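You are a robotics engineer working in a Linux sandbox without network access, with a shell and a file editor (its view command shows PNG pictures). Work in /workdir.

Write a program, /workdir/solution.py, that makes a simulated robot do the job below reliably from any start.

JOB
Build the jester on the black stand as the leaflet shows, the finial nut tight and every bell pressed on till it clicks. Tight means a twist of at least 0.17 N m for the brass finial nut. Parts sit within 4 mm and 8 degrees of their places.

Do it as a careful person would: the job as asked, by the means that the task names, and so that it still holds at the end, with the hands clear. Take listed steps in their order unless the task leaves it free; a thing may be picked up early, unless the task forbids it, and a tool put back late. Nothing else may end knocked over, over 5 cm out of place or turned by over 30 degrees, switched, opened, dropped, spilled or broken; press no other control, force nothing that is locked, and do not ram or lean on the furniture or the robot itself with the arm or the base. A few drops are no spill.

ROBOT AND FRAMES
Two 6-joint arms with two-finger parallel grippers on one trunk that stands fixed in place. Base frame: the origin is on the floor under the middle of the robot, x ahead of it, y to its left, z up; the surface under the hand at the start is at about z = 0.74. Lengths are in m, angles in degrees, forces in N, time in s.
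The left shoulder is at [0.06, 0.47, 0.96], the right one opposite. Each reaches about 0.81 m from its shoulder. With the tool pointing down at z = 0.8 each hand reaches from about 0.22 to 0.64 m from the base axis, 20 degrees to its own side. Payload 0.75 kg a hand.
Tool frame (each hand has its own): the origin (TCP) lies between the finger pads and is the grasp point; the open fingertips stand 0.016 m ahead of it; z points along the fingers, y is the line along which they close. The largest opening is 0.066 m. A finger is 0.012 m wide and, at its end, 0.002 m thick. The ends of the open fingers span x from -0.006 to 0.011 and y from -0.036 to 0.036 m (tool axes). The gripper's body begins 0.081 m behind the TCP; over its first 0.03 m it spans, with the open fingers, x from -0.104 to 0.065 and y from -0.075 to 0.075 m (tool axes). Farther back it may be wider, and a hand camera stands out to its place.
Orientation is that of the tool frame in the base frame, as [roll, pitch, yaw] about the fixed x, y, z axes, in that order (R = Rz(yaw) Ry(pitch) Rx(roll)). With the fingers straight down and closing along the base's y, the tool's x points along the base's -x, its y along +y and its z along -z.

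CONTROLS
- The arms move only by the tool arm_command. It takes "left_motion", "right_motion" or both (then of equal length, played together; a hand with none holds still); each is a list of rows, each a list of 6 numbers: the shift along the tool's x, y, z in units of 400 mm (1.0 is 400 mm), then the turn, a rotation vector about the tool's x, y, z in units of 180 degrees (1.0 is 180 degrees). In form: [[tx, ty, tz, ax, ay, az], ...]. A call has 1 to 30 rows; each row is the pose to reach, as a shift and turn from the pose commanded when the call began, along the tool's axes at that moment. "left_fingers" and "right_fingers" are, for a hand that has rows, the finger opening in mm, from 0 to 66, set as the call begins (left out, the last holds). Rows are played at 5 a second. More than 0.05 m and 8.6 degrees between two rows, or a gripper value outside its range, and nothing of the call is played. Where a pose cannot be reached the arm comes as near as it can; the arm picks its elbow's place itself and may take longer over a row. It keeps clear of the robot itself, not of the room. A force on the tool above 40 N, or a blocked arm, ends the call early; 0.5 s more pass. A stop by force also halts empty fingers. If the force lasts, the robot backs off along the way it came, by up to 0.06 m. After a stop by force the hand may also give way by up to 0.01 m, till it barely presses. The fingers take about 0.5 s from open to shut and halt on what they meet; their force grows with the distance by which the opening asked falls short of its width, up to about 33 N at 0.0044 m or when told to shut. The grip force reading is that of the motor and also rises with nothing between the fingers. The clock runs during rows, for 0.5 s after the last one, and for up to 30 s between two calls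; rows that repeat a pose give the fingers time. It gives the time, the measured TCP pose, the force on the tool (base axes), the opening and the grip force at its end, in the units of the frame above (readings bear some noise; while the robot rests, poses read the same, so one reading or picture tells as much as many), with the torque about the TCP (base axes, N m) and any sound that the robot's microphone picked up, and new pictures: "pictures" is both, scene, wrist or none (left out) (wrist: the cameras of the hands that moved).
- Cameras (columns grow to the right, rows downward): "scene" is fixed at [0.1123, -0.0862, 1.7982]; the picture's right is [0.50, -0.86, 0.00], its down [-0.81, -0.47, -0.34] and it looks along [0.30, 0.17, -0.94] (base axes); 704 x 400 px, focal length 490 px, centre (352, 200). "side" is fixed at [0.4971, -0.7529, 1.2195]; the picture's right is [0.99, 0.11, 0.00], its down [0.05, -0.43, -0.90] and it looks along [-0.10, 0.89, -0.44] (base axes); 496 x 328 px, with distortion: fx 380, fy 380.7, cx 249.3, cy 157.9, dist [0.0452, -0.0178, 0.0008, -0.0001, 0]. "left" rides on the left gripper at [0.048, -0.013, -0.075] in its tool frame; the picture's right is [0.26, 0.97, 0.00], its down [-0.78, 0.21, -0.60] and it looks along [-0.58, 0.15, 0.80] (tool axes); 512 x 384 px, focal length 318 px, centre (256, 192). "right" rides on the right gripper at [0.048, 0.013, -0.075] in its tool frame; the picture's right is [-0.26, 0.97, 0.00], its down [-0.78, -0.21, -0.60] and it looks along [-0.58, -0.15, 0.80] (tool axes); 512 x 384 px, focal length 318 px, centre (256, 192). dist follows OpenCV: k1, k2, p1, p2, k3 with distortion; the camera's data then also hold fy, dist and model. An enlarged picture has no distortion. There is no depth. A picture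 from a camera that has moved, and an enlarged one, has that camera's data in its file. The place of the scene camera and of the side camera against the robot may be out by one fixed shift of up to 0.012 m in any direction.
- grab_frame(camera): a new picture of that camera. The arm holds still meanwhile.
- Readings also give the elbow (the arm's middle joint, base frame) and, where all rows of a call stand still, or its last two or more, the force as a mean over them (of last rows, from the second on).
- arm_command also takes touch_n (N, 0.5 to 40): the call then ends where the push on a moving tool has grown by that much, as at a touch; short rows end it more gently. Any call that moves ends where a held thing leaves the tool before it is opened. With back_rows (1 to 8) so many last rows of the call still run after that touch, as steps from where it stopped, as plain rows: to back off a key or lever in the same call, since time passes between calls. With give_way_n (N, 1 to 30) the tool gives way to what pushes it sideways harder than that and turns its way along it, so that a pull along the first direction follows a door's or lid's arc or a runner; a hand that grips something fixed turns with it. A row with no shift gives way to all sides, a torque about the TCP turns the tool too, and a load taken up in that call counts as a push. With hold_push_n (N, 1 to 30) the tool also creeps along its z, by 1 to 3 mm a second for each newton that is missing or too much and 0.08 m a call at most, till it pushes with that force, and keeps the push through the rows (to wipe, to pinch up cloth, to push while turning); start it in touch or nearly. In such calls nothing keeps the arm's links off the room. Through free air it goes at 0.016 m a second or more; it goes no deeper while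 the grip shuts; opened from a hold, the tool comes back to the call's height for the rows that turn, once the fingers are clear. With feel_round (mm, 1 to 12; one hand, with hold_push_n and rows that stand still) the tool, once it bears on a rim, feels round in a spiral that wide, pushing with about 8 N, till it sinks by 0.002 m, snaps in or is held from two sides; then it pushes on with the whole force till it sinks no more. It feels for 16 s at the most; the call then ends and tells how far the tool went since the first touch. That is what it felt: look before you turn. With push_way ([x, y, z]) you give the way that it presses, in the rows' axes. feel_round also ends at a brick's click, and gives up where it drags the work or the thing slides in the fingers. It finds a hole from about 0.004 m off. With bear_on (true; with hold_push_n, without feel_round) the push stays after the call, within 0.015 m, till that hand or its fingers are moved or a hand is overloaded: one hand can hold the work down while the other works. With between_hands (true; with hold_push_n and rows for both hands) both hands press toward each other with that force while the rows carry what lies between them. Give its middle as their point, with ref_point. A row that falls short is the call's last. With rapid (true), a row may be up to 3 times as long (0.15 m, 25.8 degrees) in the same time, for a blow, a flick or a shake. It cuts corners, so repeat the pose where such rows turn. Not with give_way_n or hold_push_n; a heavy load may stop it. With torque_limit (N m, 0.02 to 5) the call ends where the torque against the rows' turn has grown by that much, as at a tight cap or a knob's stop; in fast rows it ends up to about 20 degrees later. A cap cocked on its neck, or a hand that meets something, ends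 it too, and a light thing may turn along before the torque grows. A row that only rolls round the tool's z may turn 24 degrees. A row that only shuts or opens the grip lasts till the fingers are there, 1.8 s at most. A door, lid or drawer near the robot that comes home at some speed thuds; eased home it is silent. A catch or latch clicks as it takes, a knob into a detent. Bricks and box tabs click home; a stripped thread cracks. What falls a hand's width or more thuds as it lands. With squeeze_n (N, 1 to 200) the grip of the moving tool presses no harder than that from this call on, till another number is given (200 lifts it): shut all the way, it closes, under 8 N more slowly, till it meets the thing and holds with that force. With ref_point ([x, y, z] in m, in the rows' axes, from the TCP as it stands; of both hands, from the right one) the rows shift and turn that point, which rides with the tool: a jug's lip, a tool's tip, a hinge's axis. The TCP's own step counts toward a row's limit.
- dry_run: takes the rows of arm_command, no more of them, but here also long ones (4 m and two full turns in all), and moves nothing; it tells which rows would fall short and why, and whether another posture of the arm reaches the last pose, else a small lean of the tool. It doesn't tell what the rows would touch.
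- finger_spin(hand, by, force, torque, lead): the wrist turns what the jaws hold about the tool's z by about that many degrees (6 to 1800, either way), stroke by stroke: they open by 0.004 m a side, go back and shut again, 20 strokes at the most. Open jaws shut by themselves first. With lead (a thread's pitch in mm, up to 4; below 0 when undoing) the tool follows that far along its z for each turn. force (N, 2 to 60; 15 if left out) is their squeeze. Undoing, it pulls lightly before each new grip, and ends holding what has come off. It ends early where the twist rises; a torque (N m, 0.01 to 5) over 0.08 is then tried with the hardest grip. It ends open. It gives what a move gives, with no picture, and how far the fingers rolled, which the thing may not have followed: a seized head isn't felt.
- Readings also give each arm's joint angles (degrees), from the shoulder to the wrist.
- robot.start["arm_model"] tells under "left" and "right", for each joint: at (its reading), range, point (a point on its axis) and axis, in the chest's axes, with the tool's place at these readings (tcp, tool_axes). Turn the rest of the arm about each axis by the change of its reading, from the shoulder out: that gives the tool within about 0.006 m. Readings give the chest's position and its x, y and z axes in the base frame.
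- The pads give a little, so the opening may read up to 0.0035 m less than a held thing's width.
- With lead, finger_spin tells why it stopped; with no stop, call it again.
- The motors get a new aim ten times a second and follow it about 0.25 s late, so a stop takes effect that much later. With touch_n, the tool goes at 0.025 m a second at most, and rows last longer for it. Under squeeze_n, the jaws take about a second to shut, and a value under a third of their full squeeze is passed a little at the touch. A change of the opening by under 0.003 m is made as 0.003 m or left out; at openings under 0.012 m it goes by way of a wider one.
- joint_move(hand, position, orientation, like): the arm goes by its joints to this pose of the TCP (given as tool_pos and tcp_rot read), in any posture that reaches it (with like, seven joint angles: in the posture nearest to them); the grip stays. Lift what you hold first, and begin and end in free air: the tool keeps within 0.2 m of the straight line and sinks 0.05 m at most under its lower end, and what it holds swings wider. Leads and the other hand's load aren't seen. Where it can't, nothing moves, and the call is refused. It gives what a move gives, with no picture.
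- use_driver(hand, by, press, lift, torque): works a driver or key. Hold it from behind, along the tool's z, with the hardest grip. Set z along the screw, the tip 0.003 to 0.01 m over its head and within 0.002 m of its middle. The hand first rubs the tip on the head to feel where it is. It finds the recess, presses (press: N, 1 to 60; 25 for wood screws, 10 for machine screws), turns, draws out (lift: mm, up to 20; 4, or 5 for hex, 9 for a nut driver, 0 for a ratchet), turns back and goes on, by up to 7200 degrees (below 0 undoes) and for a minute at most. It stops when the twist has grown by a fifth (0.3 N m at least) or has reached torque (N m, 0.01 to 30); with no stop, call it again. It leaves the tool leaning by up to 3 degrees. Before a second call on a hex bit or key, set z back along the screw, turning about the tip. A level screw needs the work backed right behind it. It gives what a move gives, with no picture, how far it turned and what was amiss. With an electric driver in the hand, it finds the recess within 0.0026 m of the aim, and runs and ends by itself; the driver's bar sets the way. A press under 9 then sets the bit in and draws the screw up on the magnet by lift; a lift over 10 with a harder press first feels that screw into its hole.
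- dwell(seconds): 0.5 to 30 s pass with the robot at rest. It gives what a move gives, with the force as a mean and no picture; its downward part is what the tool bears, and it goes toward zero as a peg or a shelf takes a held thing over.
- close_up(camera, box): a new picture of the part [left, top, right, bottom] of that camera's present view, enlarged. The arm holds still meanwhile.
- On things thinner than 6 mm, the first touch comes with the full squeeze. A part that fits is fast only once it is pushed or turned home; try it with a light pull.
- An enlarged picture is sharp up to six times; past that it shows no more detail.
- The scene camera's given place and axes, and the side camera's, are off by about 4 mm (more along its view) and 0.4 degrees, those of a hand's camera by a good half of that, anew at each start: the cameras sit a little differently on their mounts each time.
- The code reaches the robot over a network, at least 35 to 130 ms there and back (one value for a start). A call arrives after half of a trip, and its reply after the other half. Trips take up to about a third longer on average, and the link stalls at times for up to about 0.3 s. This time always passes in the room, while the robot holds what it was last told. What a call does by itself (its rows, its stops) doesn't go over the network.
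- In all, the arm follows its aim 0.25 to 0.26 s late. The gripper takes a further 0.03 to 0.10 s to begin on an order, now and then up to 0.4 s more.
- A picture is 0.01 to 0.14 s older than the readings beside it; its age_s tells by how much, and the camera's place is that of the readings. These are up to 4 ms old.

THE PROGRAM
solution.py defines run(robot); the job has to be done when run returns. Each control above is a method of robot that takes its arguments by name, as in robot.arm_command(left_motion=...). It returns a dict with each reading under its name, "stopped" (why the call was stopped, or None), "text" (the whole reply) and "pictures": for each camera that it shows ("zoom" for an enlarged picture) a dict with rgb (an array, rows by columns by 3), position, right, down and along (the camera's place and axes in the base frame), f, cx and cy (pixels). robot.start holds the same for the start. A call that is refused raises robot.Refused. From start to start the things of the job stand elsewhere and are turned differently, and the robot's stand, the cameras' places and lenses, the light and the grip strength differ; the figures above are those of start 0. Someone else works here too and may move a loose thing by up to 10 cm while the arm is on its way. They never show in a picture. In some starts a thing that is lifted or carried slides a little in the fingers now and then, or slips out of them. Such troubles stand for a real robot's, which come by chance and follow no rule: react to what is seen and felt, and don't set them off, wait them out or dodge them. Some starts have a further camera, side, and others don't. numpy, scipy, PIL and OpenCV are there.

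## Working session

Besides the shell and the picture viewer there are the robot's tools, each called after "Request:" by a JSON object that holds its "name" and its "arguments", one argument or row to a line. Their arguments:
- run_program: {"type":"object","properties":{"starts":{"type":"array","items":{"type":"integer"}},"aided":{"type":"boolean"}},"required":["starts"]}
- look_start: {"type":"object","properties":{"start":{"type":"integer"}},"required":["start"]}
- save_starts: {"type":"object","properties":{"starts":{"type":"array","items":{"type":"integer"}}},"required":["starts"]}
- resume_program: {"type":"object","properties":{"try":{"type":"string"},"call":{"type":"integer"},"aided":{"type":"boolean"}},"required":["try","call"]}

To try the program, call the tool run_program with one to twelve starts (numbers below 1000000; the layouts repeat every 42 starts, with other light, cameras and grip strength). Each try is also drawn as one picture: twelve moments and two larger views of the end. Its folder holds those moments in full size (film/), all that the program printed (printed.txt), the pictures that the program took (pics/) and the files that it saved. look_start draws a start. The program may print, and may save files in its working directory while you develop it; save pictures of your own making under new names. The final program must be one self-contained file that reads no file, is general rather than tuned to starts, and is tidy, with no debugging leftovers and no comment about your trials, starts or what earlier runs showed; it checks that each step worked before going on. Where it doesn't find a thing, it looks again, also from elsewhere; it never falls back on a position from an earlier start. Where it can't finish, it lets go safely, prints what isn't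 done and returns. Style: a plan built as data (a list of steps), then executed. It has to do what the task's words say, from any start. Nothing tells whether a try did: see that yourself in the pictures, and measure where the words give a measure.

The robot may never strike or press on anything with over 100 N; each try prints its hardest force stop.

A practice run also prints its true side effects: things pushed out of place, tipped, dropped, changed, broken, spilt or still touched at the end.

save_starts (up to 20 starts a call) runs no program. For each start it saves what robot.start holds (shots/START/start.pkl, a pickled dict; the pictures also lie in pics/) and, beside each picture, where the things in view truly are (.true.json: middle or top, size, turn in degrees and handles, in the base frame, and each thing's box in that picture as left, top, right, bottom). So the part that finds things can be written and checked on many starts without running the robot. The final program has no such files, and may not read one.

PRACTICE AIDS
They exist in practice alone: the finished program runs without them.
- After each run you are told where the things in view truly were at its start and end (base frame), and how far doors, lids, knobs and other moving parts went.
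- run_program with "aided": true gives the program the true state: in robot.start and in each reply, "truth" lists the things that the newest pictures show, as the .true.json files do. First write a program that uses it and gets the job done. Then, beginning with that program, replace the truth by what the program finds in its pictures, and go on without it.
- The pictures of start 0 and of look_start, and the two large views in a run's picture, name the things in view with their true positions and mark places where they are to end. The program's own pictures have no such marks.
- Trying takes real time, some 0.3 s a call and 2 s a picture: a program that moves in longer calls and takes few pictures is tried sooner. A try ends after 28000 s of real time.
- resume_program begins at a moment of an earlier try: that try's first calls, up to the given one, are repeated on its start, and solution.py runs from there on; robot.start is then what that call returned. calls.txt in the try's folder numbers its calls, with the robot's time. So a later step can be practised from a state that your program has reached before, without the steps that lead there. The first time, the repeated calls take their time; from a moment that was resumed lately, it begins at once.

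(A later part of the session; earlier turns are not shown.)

Request:
{"name": "run_program", "arguments": {
  "starts": [73501,57408,13423,81686,340,19642,37711,83465,2956,1709,81488,80040]
}}

```text
start 73501: the program ran to its end; ended at 3721 s after 2019 calls; force stops 0; side effects: none; picture: runs/059_start73501/film.png
truly, at the start (base frame, m): black jester stand middle [0.499, -0.028, 0.827], turned -167.0 degrees; purple ruff middle [0.548, 0.216, 0.757], turned 84.0 degrees; yellow frill middle [0.437, 0.401, 0.754], turned 81.0 degrees; masked jester head middle [0.323, 0.238, 0.777], turned 26.0 degrees; harlequin crown middle [0.38, 0.125, 0.76], turned -70.0 degrees; red horn middle [0.502, -0.1, 0.766], turned 149.0 degrees; green horn middle [0.631, -0.18, 0.761], turned 168.0 degrees; red horn middle [0.632, -0.136, 0.754], turned 102.0 degrees; green horn middle [0.663, -0.386, 0.747], turned 32.0 degrees; brass finial nut middle [0.312, 0.16, 0.762], turned -29.0 degrees; silver bell middle [0.335, 0.025, 0.76], turned 13.0 degrees; gold bell middle [0.399, -0.138, 0.759], turned -133.0 degrees; silver bell middle [0.326, -0.335, 0.76], turned -171.0 degrees; gold bell middle [0.321, -0.226, 0.759], turned 180.0 degrees; silver bell middle [0.446, -0.235, 0.76], turned -3.0 degrees; gold bell middle [0.468, -0.435, 0.748], turned -83.0 degrees
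truly, at the end (base frame, m): black jester stand middle [0.495, -0.034, 0.827], turned -169.0 degrees; purple ruff middle [0.495, -0.034, 0.795], turned 11.0 degrees; yellow frill middle [0.495, -0.034, 0.809], turned -79.0 degrees; masked jester head middle [0.495, -0.034, 0.844], turned -81.0 degrees; harlequin crown middle [0.495, -0.034, 0.883], turned -81.0 degrees; red horn middle [0.488, 0.006, 0.917], turned 99.0 degrees; green horn middle [0.454, -0.041, 0.917], turned -171.0 degrees; red horn middle [0.501, -0.075, 0.917], turned -81.0 degrees; green horn middle [0.535, -0.028, 0.917], turned 9.0 degrees; brass finial nut middle [0.495, -0.034, 0.907], turned -69.0 degrees; silver bell middle [0.463, -0.081, 0.802], turned -50.0 degrees; gold bell middle [0.505, -0.097, 0.963], turned 171.0 degrees; silver bell middle [0.527, 0.013, 0.802], turned -155.0 degrees; gold bell middle [0.432, -0.044, 0.963], turned 40.0 degrees; silver bell middle [0.542, -0.066, 0.802], turned 82.0 degrees; gold bell middle [0.557, -0.024, 0.963], turned 24.0 degrees
Done: clear the space round the stand
Done: put the ruff on the post
Done: press the silver bells on the ruff
Done: put the frill on the post
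Done: put the head on the post
Done: put the crown on the post
Done: set the nut on the thread
The nut is tight with 0.23 N m
Done: screw the nut tight
Done: see which way the face looks
Done: stand the horns in the crown
Setback: the gold bell does not click
Done: press the gold bells on the horns
Done: leave the rack where it stood

start 57408: the program ran to its end; ended at 3847 s after 2053 calls; force stops 0; side effects: none; picture: runs/059_start57408/film.png
truly, at the start (base frame, m): black jester stand middle [0.512, 0.082, 0.827], turned -46.0 degrees; purple ruff middle [0.563, 0.296, 0.757], turned -46.0 degrees; yellow frill middle [0.498, 0.496, 0.753], turned 114.0 degrees; masked jester head middle [0.416, 0.309, 0.777], turned -46.0 degrees; harlequin crown middle [0.425, 0.219, 0.76], turned -71.0 degrees; red horn middle [0.662, -0.048, 0.754], turned 166.0 degrees; green horn middle [0.679, -0.319, 0.747], turned -13.0 degrees; red horn middle [0.624, -0.157, 0.756], turned 152.0 degrees; green horn middle [0.639, -0.234, 0.756], turned -11.0 degrees; brass finial nut middle [0.408, 0.408, 0.762], turned 24.0 degrees; silver bell middle [0.335, -0.172, 0.76], turned -166.0 degrees; gold bell middle [0.394, -0.045, 0.759], turned -48.0 degrees; silver bell middle [0.355, 0.043, 0.76], turned 8.0 degrees; gold bell middle [0.353, -0.216, 0.759], turned 112.0 degrees; silver bell middle [0.346, -0.305, 0.76], turned -165.0 degrees; gold bell middle [0.44, -0.125, 0.759], turned 55.0 degrees
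truly, at the end (base frame, m): black jester stand middle [0.501, 0.082, 0.827], turned -47.0 degrees; purple ruff middle [0.501, 0.082, 0.795], turned -137.0 degrees; yellow frill middle [0.501, 0.082, 0.809], turned -49.0 degrees; masked jester head middle [0.501, 0.082, 0.844], turned -140.0 degrees; harlequin crown middle [0.501, 0.082, 0.883], turned -50.0 degrees; red horn middle [0.47, 0.056, 0.917], turned -140.0 degrees; green horn middle [0.527, 0.051, 0.917], turned -50.0 degrees; red horn middle [0.533, 0.109, 0.917], turned 40.0 degrees; green horn middle [0.475, 0.113, 0.917], turned 130.0 degrees; brass finial nut middle [0.501, 0.082, 0.907], turned -75.0 degrees; silver bell middle [0.499, 0.025, 0.802], turned -109.0 degrees; gold bell middle [0.46, 0.131, 0.963], turned 57.0 degrees; silver bell middle [0.444, 0.085, 0.802], turned -20.0 degrees; gold bell middle [0.542, 0.034, 0.963], turned -149.0 degrees; silver bell middle [0.558, 0.08, 0.802], turned -46.0 degrees; gold bell middle [0.55, 0.123, 0.963], turned 72.0 degrees
Done: clear the space round the stand
Done: put the ruff on the post
Done: press the silver bells on the ruff
Done: put the frill on the post
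Done: put the head on the post
Done: put the crown on the post
Done: set the nut on the thread
The nut is tight with 0.22 N m
Done: screw the nut tight
Done: see which way the face looks
Setback: the green horn cannot be seated as it is held
Setback: the green horn cannot be seated as it is held
Done: stand the horns in the crown
Done: press the gold bells on the horns
Done: leave the rack where it stood

start 13423: the program ran to its end; ended at 3458 s after 1891 calls; force stops 0; side effects: none; picture: runs/059_start13423/film.png
truly, at the start (base frame, m): black jester stand middle [0.459, 0.107, 0.827], turned 171.0 degrees; purple ruff middle [0.615, 0.378, 0.757], turned -72.0 degrees; yellow frill middle [0.541, 0.525, 0.755], turned -94.0 degrees; masked jester head middle [0.482, 0.411, 0.777], turned 82.0 degrees; harlequin crown middle [0.425, 0.235, 0.76], turned -11.0 degrees; red horn middle [0.558, -0.28, 0.752], turned -119.0 degrees; green horn middle [0.655, -0.135, 0.756], turned -58.0 degrees; red horn middle [0.647, -0.238, 0.771], turned -134.0 degrees; green horn middle [0.589, -0.209, 0.796], turned -1.0 degrees; brass finial nut middle [0.382, 0.496, 0.762], turned 115.0 degrees; silver bell middle [0.356, 0.004, 0.76], turned 112.0 degrees; gold bell middle [0.451, -0.059, 0.759], turned 130.0 degrees; silver bell middle [0.4, -0.134, 0.76], turned -99.0 degrees; gold bell middle [0.407, -0.011, 0.759], turned -82.0 degrees; silver bell middle [0.365, -0.25, 0.76], turned -96.0 degrees; gold bell middle [0.357, 0.242, 0.759], turned 170.0 degrees
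truly, at the end (base frame, m): black jester stand middle [0.455, 0.11, 0.827], turned 166.0 degrees; purple ruff middle [0.455, 0.11, 0.795], turned -104.0 degrees; yellow frill middle [0.455, 0.111, 0.809], turned -104.0 degrees; masked jester head middle [0.455, 0.11, 0.844], turned 74.0 degrees; harlequin crown middle [0.455, 0.11, 0.883], turned -16.0 degrees; red horn middle [0.444, 0.071, 0.917], turned -106.0 degrees; green horn middle [0.494, 0.099, 0.917], turned -16.0 degrees; red horn middle [0.466, 0.15, 0.917], turned 74.0 degrees; green horn middle [0.416, 0.122, 0.917], turned 164.0 degrees; brass finial nut middle [0.455, 0.11, 0.907], turned 49.0 degrees; silver bell middle [0.426, 0.159, 0.802], turned 164.0 degrees; gold bell middle [0.472, 0.171, 0.963], turned 164.0 degrees; silver bell middle [0.407, 0.081, 0.802], turned -118.0 degrees; gold bell middle [0.394, 0.129, 0.963], turned -141.0 degrees; silver bell middle [0.485, 0.061, 0.802], turned -1.0 degrees; gold bell middle [0.516, 0.093, 0.963], turned 43.0 degrees
Done: clear the space round the stand
Done: put the ruff on the post
Done: press the silver bells on the ruff
Done: put the frill on the post
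Done: put the head on the post
Done: put the crown on the post
Done: set the nut on the thread
The nut is tight with 0.29 N m
Done: screw the nut tight
Done: see which way the face looks
Setback: the green horn cannot be seated as it is held
Setback: the green horn is not where it was
Done: stand the horns in the crown
Done: press the gold bells on the horns
Done: leave the rack where it stood

start 81686: the program ran to its end; ended at 4488 s after 2384 calls; force stops 0; side effects: none; picture: runs/059_start81686/film.png
truly, at the start (base frame, m): black jester stand middle [0.528, 0.102, 0.827], turned 70.0 degrees; purple ruff middle [0.573, 0.296, 0.757], turned 117.0 degrees; yellow frill middle [0.467, 0.443, 0.755], turned -79.0 degrees; masked jester head middle [0.362, 0.345, 0.777], turned -160.0 degrees; harlequin crown middle [0.365, 0.227, 0.76], turned -81.0 degrees; red horn middle [0.657, -0.049, 0.755], turned 156.0 degrees; green horn middle [0.61, -0.312, 0.748], turned 165.0 degrees; red horn middle [0.704, -0.223, 0.747], turned 31.0 degrees; green horn middle [0.644, -0.136, 0.756], turned 67.0 degrees; brass finial nut middle [0.438, 0.295, 0.762], turned 132.0 degrees; silver bell middle [0.342, -0.034, 0.76], turned 44.0 degrees; gold bell middle [0.39, -0.025, 0.759], turned 171.0 degrees; silver bell middle [0.334, -0.123, 0.76], turned 110.0 degrees; gold bell middle [0.345, -0.228, 0.759], turned -134.0 degrees; silver bell middle [0.461, -0.184, 0.76], turned 25.0 degrees; gold bell middle [0.469, -0.242, 0.759], turned -10.0 degrees
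truly, at the end (base frame, m): black jester stand middle [0.524, 0.102, 0.827], turned 63.0 degrees; purple ruff middle [0.524, 0.102, 0.795], turned 63.0 degrees; yellow frill middle [0.524, 0.102, 0.809], turned -28.0 degrees; masked jester head middle [0.524, 0.102, 0.844], turned -27.0 degrees; harlequin crown middle [0.524, 0.102, 0.883], turned -26.0 degrees; red horn middle [0.487, 0.121, 0.917], turned 154.0 degrees; green horn middle [0.505, 0.066, 0.917], turned -116.0 degrees; red horn middle [0.374, -0.099, 0.756], turned -15.0 degrees; green horn middle [0.542, 0.139, 0.917], turned 64.0 degrees; brass finial nut middle [0.524, 0.102, 0.907], turned 134.0 degrees; silver bell middle [0.469, 0.085, 0.802], turned 31.0 degrees; gold bell middle [0.39, -0.025, 0.759], turned 171.0 degrees; silver bell middle [0.578, 0.119, 0.802], turned 91.0 degrees; gold bell middle [0.676, -0.367, 0.749], turned -79.0 degrees; silver bell middle [0.506, 0.156, 0.802], turned 154.0 degrees; gold bell middle [0.367, 0.062, 0.759], turned -121.0 degrees
Done: clear the space round the stand
Done: put the ruff on the post
Setback: the silver bell cannot be seated as it is held
Done: press the silver bells on the ruff
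Done: put the frill on the post
Setback: the head has moved
Setback: the head is not where it was
Done: put the head on the post
Done: put the crown on the post
Done: set the nut on the thread
The nut is tight with 0.20 N m
Done: screw the nut tight
Done: see which way the face looks
Done: stand the horns in the crown
Setback: the left arm was stopped: stopped in row 4 (left hand): the held thing left the tool; the commanded pose is now the measured one
Setback: the gold bell does not click
Setback: the gold bell is not made out in the fingers
Setback: the left arm was stopped: stopped in row 22 (left hand): the held thing left the tool; the commanded pose is now the measured one
Setback: the red horn is not where it was
Setback: the red horn is not where it was
Setback: the red horn is not where it was
Setback: the red horn is not where it was
Setback: the red horn is not where it was
Setback: the red horn is not where it was
Setback: the red horn is not where it was
Setback: the red horn is not where it was
Not done: press the gold bells on the horns
Not done: leave the rack where it stood

start 340: the program ran to its end; ended at 3077 s after 1694 calls; force stops 0; side effects: none; picture: runs/059_start340/film.png
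truly, at the start (base frame, m): black jester stand middle [0.41, -0.09, 0.827], turned 170.0 degrees; purple ruff middle [0.562, 0.233, 0.757], turned -180.0 degrees; yellow frill middle [0.427, 0.271, 0.755], turned -80.0 degrees; masked jester head middle [0.32, 0.192, 0.777], turned 75.0 degrees; harlequin crown middle [0.336, 0.073, 0.76], turned -150.0 degrees; red horn middle [0.585, -0.313, 0.756], turned 154.0 degrees; green horn middle [0.522, -0.343, 0.796], turned 0.0 degrees; red horn middle [0.568, -0.037, 0.756], turned 143.0 degrees; green horn middle [0.58, -0.364, 0.756], turned -12.0 degrees; brass finial nut middle [0.481, 0.127, 0.762], turned -133.0 degrees; silver bell middle [0.324, -0.458, 0.76], turned -81.0 degrees; gold bell middle [0.438, -0.458, 0.759], turned -74.0 degrees; silver bell middle [0.422, -0.286, 0.76], turned -145.0 degrees; gold bell middle [0.283, -0.26, 0.759], turned 27.0 degrees; silver bell middle [0.299, -0.117, 0.76], turned -126.0 degrees; gold bell middle [0.356, -0.345, 0.759], turned -6.0 degrees
truly, at the end (base frame, m): black jester stand middle [0.415, -0.095, 0.827], turned 157.0 degrees; purple ruff middle [0.416, -0.095, 0.795], turned 157.0 degrees; yellow frill middle [0.415, -0.095, 0.809], turned -25.0 degrees; masked jester head middle [0.415, -0.095, 0.844], turned -24.0 degrees; harlequin crown middle [0.415, -0.095, 0.883], turned 154.0 degrees; red horn middle [0.451, -0.113, 0.917], turned -27.0 degrees; green horn middle [0.433, -0.058, 0.916], turned 64.0 degrees; red horn middle [0.379, -0.077, 0.916], turned 154.0 degrees; green horn middle [0.397, -0.132, 0.916], turned -116.0 degrees; brass finial nut middle [0.415, -0.095, 0.907], turned -112.0 degrees; silver bell middle [0.395,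 -0.042, 0.802], turned -53.0 degrees; gold bell middle [0.388, -0.152, 0.963], turned -100.0 degrees; silver bell middle [0.437, -0.148, 0.802], turned -110.0 degrees; gold bell middle [0.471, -0.123, 0.963], turned 56.0 degrees; silver bell middle [0.363, -0.116, 0.802], turned -99.0 degrees; gold bell middle [0.358, -0.067, 0.963], turned 52.0 degrees
Done: clear the space round the stand
Done: put the ruff on the post
Done: press the silver bells on the ruff
Done: put the frill on the post
Done: put the head on the post
Done: put the crown on the post
Done: set the nut on the thread
The nut is tight with 0.18 N m
Done: screw the nut tight
Done: see which way the face looks
Done: stand the horns in the crown
Done: press the gold bells on the horns
Done: leave the rack where it stood

start 19642: the program ran to its end; ended at 3333 s after 1792 calls; force stops 0; side effects: none; picture: runs/059_start19642/film.png
truly, at the start (base frame, m): black jester stand middle [0.405, 0.077, 0.827], turned -91.0 degrees; purple ruff middle [0.596, 0.187, 0.757], turned 120.0 degrees; yellow frill middle [0.425, 0.55, 0.754], turned 1.0 degrees; masked jester head middle [0.379, 0.404, 0.777], turned -140.0 degrees; harlequin crown middle [0.536, 0.326, 0.76], turned 156.0 degrees; red horn middle [0.555, 0.078, 0.756], turned -99.0 degrees; green horn middle [0.684, -0.095, 0.748], turned 80.0 degrees; red horn middle [0.639, -0.04, 0.756], turned 158.0 degrees; green horn middle [0.56, -0.246, 0.756], turned 37.0 degrees; brass finial nut middle [0.381, 0.293, 0.762], turned -98.0 degrees; silver bell middle [0.373, 0.239, 0.76], turned -129.0 degrees; gold bell middle [0.457, -0.125, 0.759], turned 9.0 degrees; silver bell middle [0.357, -0.073, 0.76],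 turned 27.0 degrees; gold bell middle [0.519, 0.023, 0.759], turned 8.0 degrees; silver bell middle [0.442, -0.076, 0.76], turned 63.0 degrees; gold bell middle [0.371, -0.035, 0.759], turned -98.0 degrees
truly, at the end (base frame, m): black jester stand middle [0.401, 0.08, 0.827], turned -98.0 degrees; purple ruff middle [0.401, 0.08, 0.795], turned 82.0 degrees; yellow frill middle [0.401, 0.081, 0.809], turned 171.0 degrees; masked jester head middle [0.401, 0.081, 0.844], turned 170.0 degrees; harlequin crown middle [0.401, 0.081, 0.883], turned 79.0 degrees; red horn middle [0.441, 0.073, 0.916], turned -11.0 degrees; green horn middle [0.408, 0.121, 0.916], turned 79.0 degrees; red horn middle [0.361, 0.088, 0.917], turned 169.0 degrees; green horn middle [0.393, 0.04, 0.917], turned -101.0 degrees; brass finial nut middle [0.401, 0.08, 0.907], turned -126.0 degrees; silver bell middle [0.435, 0.035, 0.802], turned 8.0 degrees; gold bell middle [0.389, 0.018, 0.963], turned -52.0 degrees; silver bell middle [0.447, 0.114, 0.802], turned 24.0 degrees; gold bell middle [0.339, 0.093, 0.963], turned 17.0 degrees; silver bell middle [0.367, 0.126, 0.802], turned 9.0 degrees; gold bell middle [0.413, 0.143, 0.963], turned -116.0 degrees
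Done: clear the space round the stand
Done: put the ruff on the post
Done: press the silver bells on the ruff
Done: put the frill on the post
Done: put the head on the post
Done: put the crown on the post
Done: set the nut on the thread
The nut is tight with 0.18 N m
Done: screw the nut tight
Done: see which way the face looks
Done: stand the horns in the crown
Setback: the gold bell does not click
Done: press the gold bells on the horns
Done: leave the rack where it stood

start 37711: the program ran to its end; ended at 3176 s after 1686 calls; force stops 0; side effects: none; picture: runs/059_start37711/film.png
truly, at the start (base frame, m): black jester stand middle [0.496, 0.071, 0.827], turned -177.0 degrees; purple ruff middle [0.557, 0.296, 0.757], turned -45.0 degrees; yellow frill middle [0.507, 0.458, 0.755], turned 120.0 degrees; masked jester head middle [0.373, 0.263, 0.777], turned 112.0 degrees; harlequin crown middle [0.367, 0.15, 0.76], turned -86.0 degrees; red horn middle [0.661, -0.268, 0.753], turned -118.0 degrees; green horn middle [0.559, -0.302, 0.756], turned 67.0 degrees; red horn middle [0.646, 0.139, 0.756], turned -95.0 degrees; green horn middle [0.656, -0.133, 0.756], turned -12.0 degrees; brass finial nut middle [0.351, 0.445, 0.762], turned -97.0 degrees; silver bell middle [0.45, 0.175, 0.76], turned 30.0 degrees; gold bell middle [0.351, -0.197, 0.759], turned -1.0 degrees; silver bell middle [0.368, -0.269, 0.76], turned 120.0 degrees; gold bell middle [0.445, -0.278, 0.759], turned -17.0 degrees; silver bell middle [0.383, -0.031, 0.76], turned 110.0 degrees; gold bell middle [0.351, 0.04, 0.759], turned -163.0 degrees
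truly, at the end (base frame, m): black jester stand middle [0.489, 0.074, 0.827], turned 178.0 degrees; purple ruff middle [0.489, 0.074, 0.795], turned -2.0 degrees; yellow frill middle [0.489, 0.074, 0.809], turned 177.0 degrees; masked jester head middle [0.489, 0.074, 0.844], turned 87.0 degrees; harlequin crown middle [0.489, 0.074, 0.883], turned -93.0 degrees; red horn middle [0.487, 0.033, 0.917], turned -93.0 degrees; green horn middle [0.53, 0.071, 0.917], turned -3.0 degrees; red horn middle [0.492, 0.114, 0.917], turned 87.0 degrees; green horn middle [0.448, 0.076, 0.917], turned 177.0 degrees; brass finial nut middle [0.489, 0.074, 0.907], turned -75.0 degrees; silver bell middle [0.531, 0.112, 0.802], turned -1.0 degrees; gold bell middle [0.552, 0.07, 0.963], turned -22.0 degrees; silver bell middle [0.528, 0.032, 0.802], turned 43.0 degrees; gold bell middle [0.495, 0.137, 0.963], turned 58.0 degrees; silver bell middle [0.45, 0.115, 0.802], turned 58.0 degrees; gold bell middle [0.426, 0.077, 0.963], turned 161.0 degrees
Done: clear the space round the stand
Done: put the ruff on the post
Done: press the silver bells on the ruff
Done: put the frill on the post
Done: put the head on the post
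Done: put the crown on the post
Done: set the nut on the thread
The nut is tight with 0.23 N m
Done: screw the nut tight
Done: see which way the face looks
Done: stand the horns in the crown
Done: press the gold bells on the horns
Done: leave the rack where it stood

start 83465: the program ran to its end; ended at 2832 s after 1547 calls; force stops 0; side effects: none; picture: runs/059_start83465/film.png
truly, at the start (base frame, m): black jester stand middle [0.465, 0.087, 0.827], turned -47.0 degrees; purple ruff middle [0.529, 0.267, 0.757], turned -101.0 degrees; yellow frill middle [0.398, 0.469, 0.755], turned 9.0 degrees; masked jester head middle [0.318, 0.335, 0.777], turned 39.0 degrees; harlequin crown middle [0.379, 0.225, 0.76], turned -72.0 degrees; red horn middle [0.63, -0.098, 0.754], turned -84.0 degrees; green horn middle [0.631, -0.141, 0.748], turned 84.0 degrees; red horn middle [0.528, -0.136, 0.796], turned -2.0 degrees; green horn middle [0.605, -0.289, 0.751], turned 25.0 degrees; brass finial nut middle [0.303, 0.422, 0.762], turned 19.0 degrees; silver bell middle [0.295, 0.137, 0.76], turned 36.0 degrees; gold bell middle [0.301, -0.263, 0.759], turned 40.0 degrees; silver bell middle [0.299, -0.097, 0.76], turned 99.0 degrees; gold bell middle [0.311, -0.21, 0.759], turned -127.0 degrees; silver bell middle [0.301, -0.146, 0.76], turned -162.0 degrees; gold bell middle [0.329, -0.028, 0.759], turned 143.0 degrees
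truly, at the end (base frame, m): black jester stand middle [0.459, 0.09, 0.827], turned -52.0 degrees; purple ruff middle [0.459, 0.09, 0.795], turned -142.0 degrees; yellow frill middle [0.459, 0.09, 0.809], turned -143.0 degrees; masked jester head middle [0.459, 0.09, 0.844], turned 36.0 degrees; harlequin crown middle [0.459, 0.09, 0.883], turned -54.0 degrees; red horn middle [0.426, 0.066, 0.916], turned -144.0 degrees; green horn middle [0.435, 0.123, 0.916], turned 126.0 degrees; red horn middle [0.492, 0.114, 0.916], turned 36.0 degrees; green horn middle [0.483, 0.057, 0.916], turned -54.0 degrees; brass finial nut middle [0.459, 0.09, 0.907], turned -99.0 degrees; silver bell middle [0.452, 0.033, 0.802], turned 19.0 degrees; gold bell middle [0.496, 0.038, 0.963], turned 146.0 degrees; silver bell middle [0.403, 0.097, 0.802], turned 94.0 degrees; gold bell middle [0.51, 0.127, 0.963], turned -91.0 degrees; silver bell middle [0.467, 0.147, 0.802], turned -97.0 degrees; gold bell middle [0.422, 0.141, 0.963], turned -131.0 degrees
Done: clear the space round the stand
Done: put the ruff on the post
Done: press the silver bells on the ruff
Done: put the frill on the post
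Done: put the head on the post
Done: put the crown on the post
Done: set the nut on the thread
The nut is tight with 0.27 N m
Done: screw the nut tight
Done: see which way the face looks
Done: stand the horns in the crown
Done: press the gold bells on the horns
Done: leave the rack where it stood

start 2956: the program ran to its end; ended at 3457 s after 1993 calls; force stops 0; side effects: none; picture: runs/059_start2956/film.png
truly, at the start (base frame, m): black jester stand middle [0.462, 0.189, 0.827], turned -44.0 degrees; purple ruff middle [0.504, 0.405, 0.757], turned -44.0 degrees; yellow frill middle [0.46, 0.555, 0.755], turned 84.0 degrees; masked jester head middle [0.357, 0.411, 0.777], turned -44.0 degrees; harlequin crown middle [0.311, 0.249, 0.76], turned 14.0 degrees; red horn middle [0.575, 0.058, 0.756], turned -151.0 degrees; green horn middle [0.591, -0.164, 0.756], turned 117.0 degrees; red horn middle [0.576, -0.052, 0.757], turned 150.0 degrees; green horn middle [0.581, -0.23, 0.748], turned -14.0 degrees; brass finial nut middle [0.289, 0.399, 0.762], turned 18.0 degrees; silver bell middle [0.316, 0.157, 0.76], turned 64.0 degrees; gold bell middle [0.293, 0.104, 0.759], turned 31.0 degrees; silver bell middle [0.305, -0.054, 0.76], turned 180.0 degrees; gold bell middle [0.47, -0.251, 0.748], turned 118.0 degrees; silver bell middle [0.31, -0.166, 0.76], turned 45.0 degrees; gold bell middle [0.319, -0.264, 0.748], turned 23.0 degrees
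truly, at the end (base frame, m): black jester stand middle [0.455, 0.191, 0.827], turned -50.0 degrees; purple ruff middle [0.455, 0.191, 0.795], turned -50.0 degrees; yellow frill middle [0.455, 0.191, 0.809], turned -50.0 degrees; masked jester head middle [0.455, 0.191, 0.844], turned -50.0 degrees; harlequin crown middle [0.455, 0.191, 0.883], turned 37.0 degrees; red horn middle [0.48, 0.158, 0.917], turned -53.0 degrees; green horn middle [0.423, 0.166, 0.917], turned -143.0 degrees; red horn middle [0.43, 0.223, 0.917], turned 127.0 degrees; green horn middle [0.488, 0.215, 0.917], turned 37.0 degrees; brass finial nut middle [0.455, 0.191, 0.907], turned -9.0 degrees; silver bell middle [0.512, 0.186, 0.802], turned -22.0 degrees; gold bell middle [0.416, 0.241, 0.963], turned 122.0 degrees; silver bell middle [0.399, 0.196, 0.802], turned 158.0 degrees; gold bell middle [0.405, 0.152, 0.963], turned 37.0 degrees; silver bell middle [0.45, 0.134, 0.802], turned 114.0 degrees; gold bell middle [0.493, 0.14, 0.963], turned -19.0 degrees
Done: clear the space round the stand
Done: put the ruff on the post
Done: press the silver bells on the ruff
Done: put the frill on the post
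Done: put the head on the post
Done: put the crown on the post
Done: set the nut on the thread
The nut is tight with 0.19 N m
Done: screw the nut tight
Done: see which way the face looks
Done: stand the horns in the crown
Setback: the gold bell is not where it was
Done: press the gold bells on the horns
Done: leave the rack where it stood

start 1709: the program ran to its end; ended at 3079 s after 1725 calls; force stops 0; side effects: none; picture: runs/059_start1709/film.png
truly, at the start (base frame, m): black jester stand middle [0.442, 0.081, 0.827], turned 89.0 degrees; purple ruff middle [0.555, 0.286, 0.757], turned -76.0 degrees; yellow frill middle [0.415, 0.459, 0.755], turned 88.0 degrees; masked jester head middle [0.316, 0.333, 0.777], turned -120.0 degrees; harlequin crown middle [0.381, 0.234, 0.76], turned 81.0 degrees; red horn middle [0.461, -0.337, 0.751], turned -149.0 degrees; green horn middle [0.553, -0.307, 0.756], turned -107.0 degrees; red horn middle [0.54, -0.137, 0.796], turned 1.0 degrees; green horn middle [0.611, -0.226, 0.756], turned -50.0 degrees; brass finial nut middle [0.459, 0.292, 0.762], turned 165.0 degrees; silver bell middle [0.325, 0.028, 0.76], turned -45.0 degrees; gold bell middle [0.348, -0.317, 0.759], turned -178.0 degrees; silver bell middle [0.303, -0.211, 0.76], turned -173.0 degrees; gold bell middle [0.43, -0.359, 0.748], turned 43.0 degrees; silver bell middle [0.36, -0.089, 0.76], turned -52.0 degrees; gold bell middle [0.307, 0.124, 0.759], turned -79.0 degrees
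truly, at the end (base frame, m): black jester stand middle [0.432, 0.088, 0.827], turned 75.0 degrees; purple ruff middle [0.433, 0.088, 0.795], turned -105.0 degrees; yellow frill middle [0.433, 0.089, 0.809], turned -15.0 degrees; masked jester head middle [0.432, 0.089, 0.844], turned -107.0 degrees; harlequin crown middle [0.432, 0.089, 0.883], turned 72.0 degrees; red horn middle [0.42, 0.05, 0.916], turned -108.0 degrees; green horn middle [0.471, 0.076, 0.916], turned -18.0 degrees; red horn middle [0.445, 0.128, 0.916], turned 72.0 degrees; green horn middle [0.393, 0.101, 0.917], turned 162.0 degrees; brass finial nut middle [0.432, 0.088, 0.907], turned 130.0 degrees; silver bell middle [0.482, 0.117, 0.802], turned -74.0 degrees; gold bell middle [0.493, 0.069, 0.963], turned -49.0 degrees; silver bell middle [0.461, 0.039, 0.802], turned 80.0 degrees; gold bell middle [0.414, 0.028, 0.963], turned -143.0 degrees; silver bell middle [0.383, 0.06, 0.802], turned -30.0 degrees; gold bell middle [0.372, 0.108, 0.963], turned -123.0 degrees
Done: clear the space round the stand
Done: put the ruff on the post
Setback: the silver bell is not where it was
Done: press the silver bells on the ruff
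Done: put the frill on the post
Done: put the head on the post
Done: put the crown on the post
Done: set the nut on the thread
The nut is tight with 0.23 N m
Done: screw the nut tight
Done: see which way the face looks
Done: stand the horns in the crown
Done: press the gold bells on the horns
Done: leave the rack where it stood

start 81488: the program ran to its end; ended at 3218 s after 1752 calls; force stops 0; side effects: none; picture: runs/059_start81488/film.png
truly, at the start (base frame, m): black jester stand middle [0.458, -0.025, 0.827], turned -71.0 degrees; purple ruff middle [0.58, 0.301, 0.757], turned 91.0 degrees; yellow frill middle [0.441, 0.396, 0.755], turned -170.0 degrees; masked jester head middle [0.339, 0.278, 0.777], turned 136.0 degrees; harlequin crown middle [0.38, 0.151, 0.76], turned -73.0 degrees; red horn middle [0.574, -0.15, 0.756], turned 166.0 degrees; green horn middle [0.515, -0.357, 0.771], turned 121.0 degrees; red horn middle [0.579, -0.258, 0.756], turned 171.0 degrees; green horn middle [0.61, -0.068, 0.753], turned 137.0 degrees; brass finial nut middle [0.312, 0.365, 0.762], turned -148.0 degrees; silver bell middle [0.329, 0.08, 0.76], turned -78.0 degrees; gold bell middle [0.424, -0.185, 0.759], turned -175.0 degrees; silver bell middle [0.377, -0.38, 0.76], turned 30.0 degrees; gold bell middle [0.282, -0.202, 0.759], turned -30.0 degrees; silver bell middle [0.406, -0.31, 0.76], turned 69.0 degrees; gold bell middle [0.386, -0.152, 0.759], turned 108.0 degrees
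truly, at the end (base frame, m): black jester stand middle [0.46, -0.038, 0.827], turned -81.0 degrees; purple ruff middle [0.46, -0.038, 0.795], turned 98.0 degrees; yellow frill middle [0.46, -0.038, 0.809], turned -172.0 degrees; masked jester head middle [0.46, -0.038, 0.844], turned -173.0 degrees; harlequin crown middle [0.46, -0.038, 0.883], turned 7.0 degrees; red horn middle [0.419, -0.043, 0.917], turned -173.0 degrees; green horn middle [0.455, 0.003, 0.917], turned 97.0 degrees; red horn middle [0.501, -0.034, 0.917], turned 7.0 degrees; green horn middle [0.465, -0.079, 0.917], turned -83.0 degrees; brass finial nut middle [0.46, -0.038, 0.907], turned -114.0 degrees; silver bell middle [0.426, -0.084, 0.802], turned -157.0 degrees; gold bell middle [0.397, -0.046, 0.963], turned -112.0 degrees; silver bell middle [0.494, 0.008, 0.802], turned -109.0 degrees; gold bell middle [0.453, 0.025, 0.963], turned -129.0 degrees; silver bell middle [0.506, -0.072, 0.802], turned 37.0 degrees; gold bell middle [0.467, -0.101, 0.963], turned 66.0 degrees
Done: clear the space round the stand
Done: put the ruff on the post
Setback: the silver bell is not where it was
Done: press the silver bells on the ruff
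Done: put the frill on the post
Done: put the head on the post
Done: put the crown on the post
Done: set the nut on the thread
The nut is tight with 0.21 N m
Done: screw the nut tight
Done: see which way the face looks
Done: stand the horns in the crown
Done: press the gold bells on the horns
Done: leave the rack where it stood

start 80040: the program ran to its end; ended at 3189 s after 1695 calls; force stops 0; side effects: none; picture: runs/059_start80040/film.png
truly, at the start (base frame, m): black jester stand middle [0.489, 0.157, 0.827], turned -150.0 degrees; purple ruff middle [0.537, 0.357, 0.757], turned -121.0 degrees; yellow frill middle [0.344, 0.363, 0.755], turned -41.0 degrees; masked jester head middle [0.32, 0.638, 0.768], turned -176.0 degrees; harlequin crown middle [0.326, 0.226, 0.76], turned 34.0 degrees; red horn middle [0.633, -0.097, 0.748], turned 78.0 degrees; green horn middle [0.525, -0.106, 0.796], turned -2.0 degrees; red horn middle [0.61, -0.028, 0.752], turned 33.0 degrees; green horn middle [0.575, -0.274, 0.747], turned -128.0 degrees; brass finial nut middle [0.317, 0.49, 0.762], turned -149.0 degrees; silver bell middle [0.404, -0.153, 0.76], turned -56.0 degrees; gold bell middle [0.371, -0.032, 0.759], turned 35.0 degrees; silver bell middle [0.301, -0.108, 0.76], turned -138.0 degrees; gold bell middle [0.469, -0.211, 0.759], turned 136.0 degrees; silver bell middle [0.3, -0.284, 0.749], turned -55.0 degrees; gold bell middle [0.294, -0.032, 0.759], turned -12.0 degrees
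truly, at the end (base frame, m): black jester stand middle [0.483, 0.161, 0.827], turned -159.0 degrees; purple ruff middle [0.484, 0.16, 0.795], turned 111.0 degrees; yellow frill middle [0.483, 0.161, 0.809], turned 20.0 degrees; masked jester head middle [0.483, 0.161, 0.844], turned -71.0 degrees; harlequin crown middle [0.484, 0.161, 0.883], turned 18.0 degrees; red horn middle [0.497, 0.122, 0.916], turned -72.0 degrees; green horn middle [0.522, 0.173, 0.917], turned 18.0 degrees; red horn middle [0.471, 0.2, 0.917], turned 108.0 degrees; green horn middle [0.445, 0.148, 0.916], turned -162.0 degrees; brass finial nut middle [0.483, 0.161, 0.907], turned 152.0 degrees; silver bell middle [0.507, 0.212, 0.802], turned 6.0 degrees; gold bell middle [0.465, 0.221, 0.963], turned 109.0 degrees; silver bell middle [0.432, 0.184, 0.802], turned -174.0 degrees; gold bell middle [0.544, 0.18, 0.963], turned 106.0 degrees; silver bell middle [0.536, 0.137, 0.802], turned -39.0 degrees; gold bell middle [0.423, 0.141, 0.963], turned -14.0 degrees
Done: clear the space round the stand
Done: put the ruff on the post
Setback: the silver bell has moved
Setback: the silver bell is not where it was
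Done: press the silver bells on the ruff
Done: put the frill on the post
Done: put the head on the post
Done: put the crown on the post
Done: set the nut on the thread
The nut is tight with 0.23 N m
Done: screw the nut tight
Done: see which way the face looks
Setback: the fingers do not get round the green horn
Done: stand the horns in the crown
Done: press the gold bells on the horns
Done: leave the rack where it stood
```

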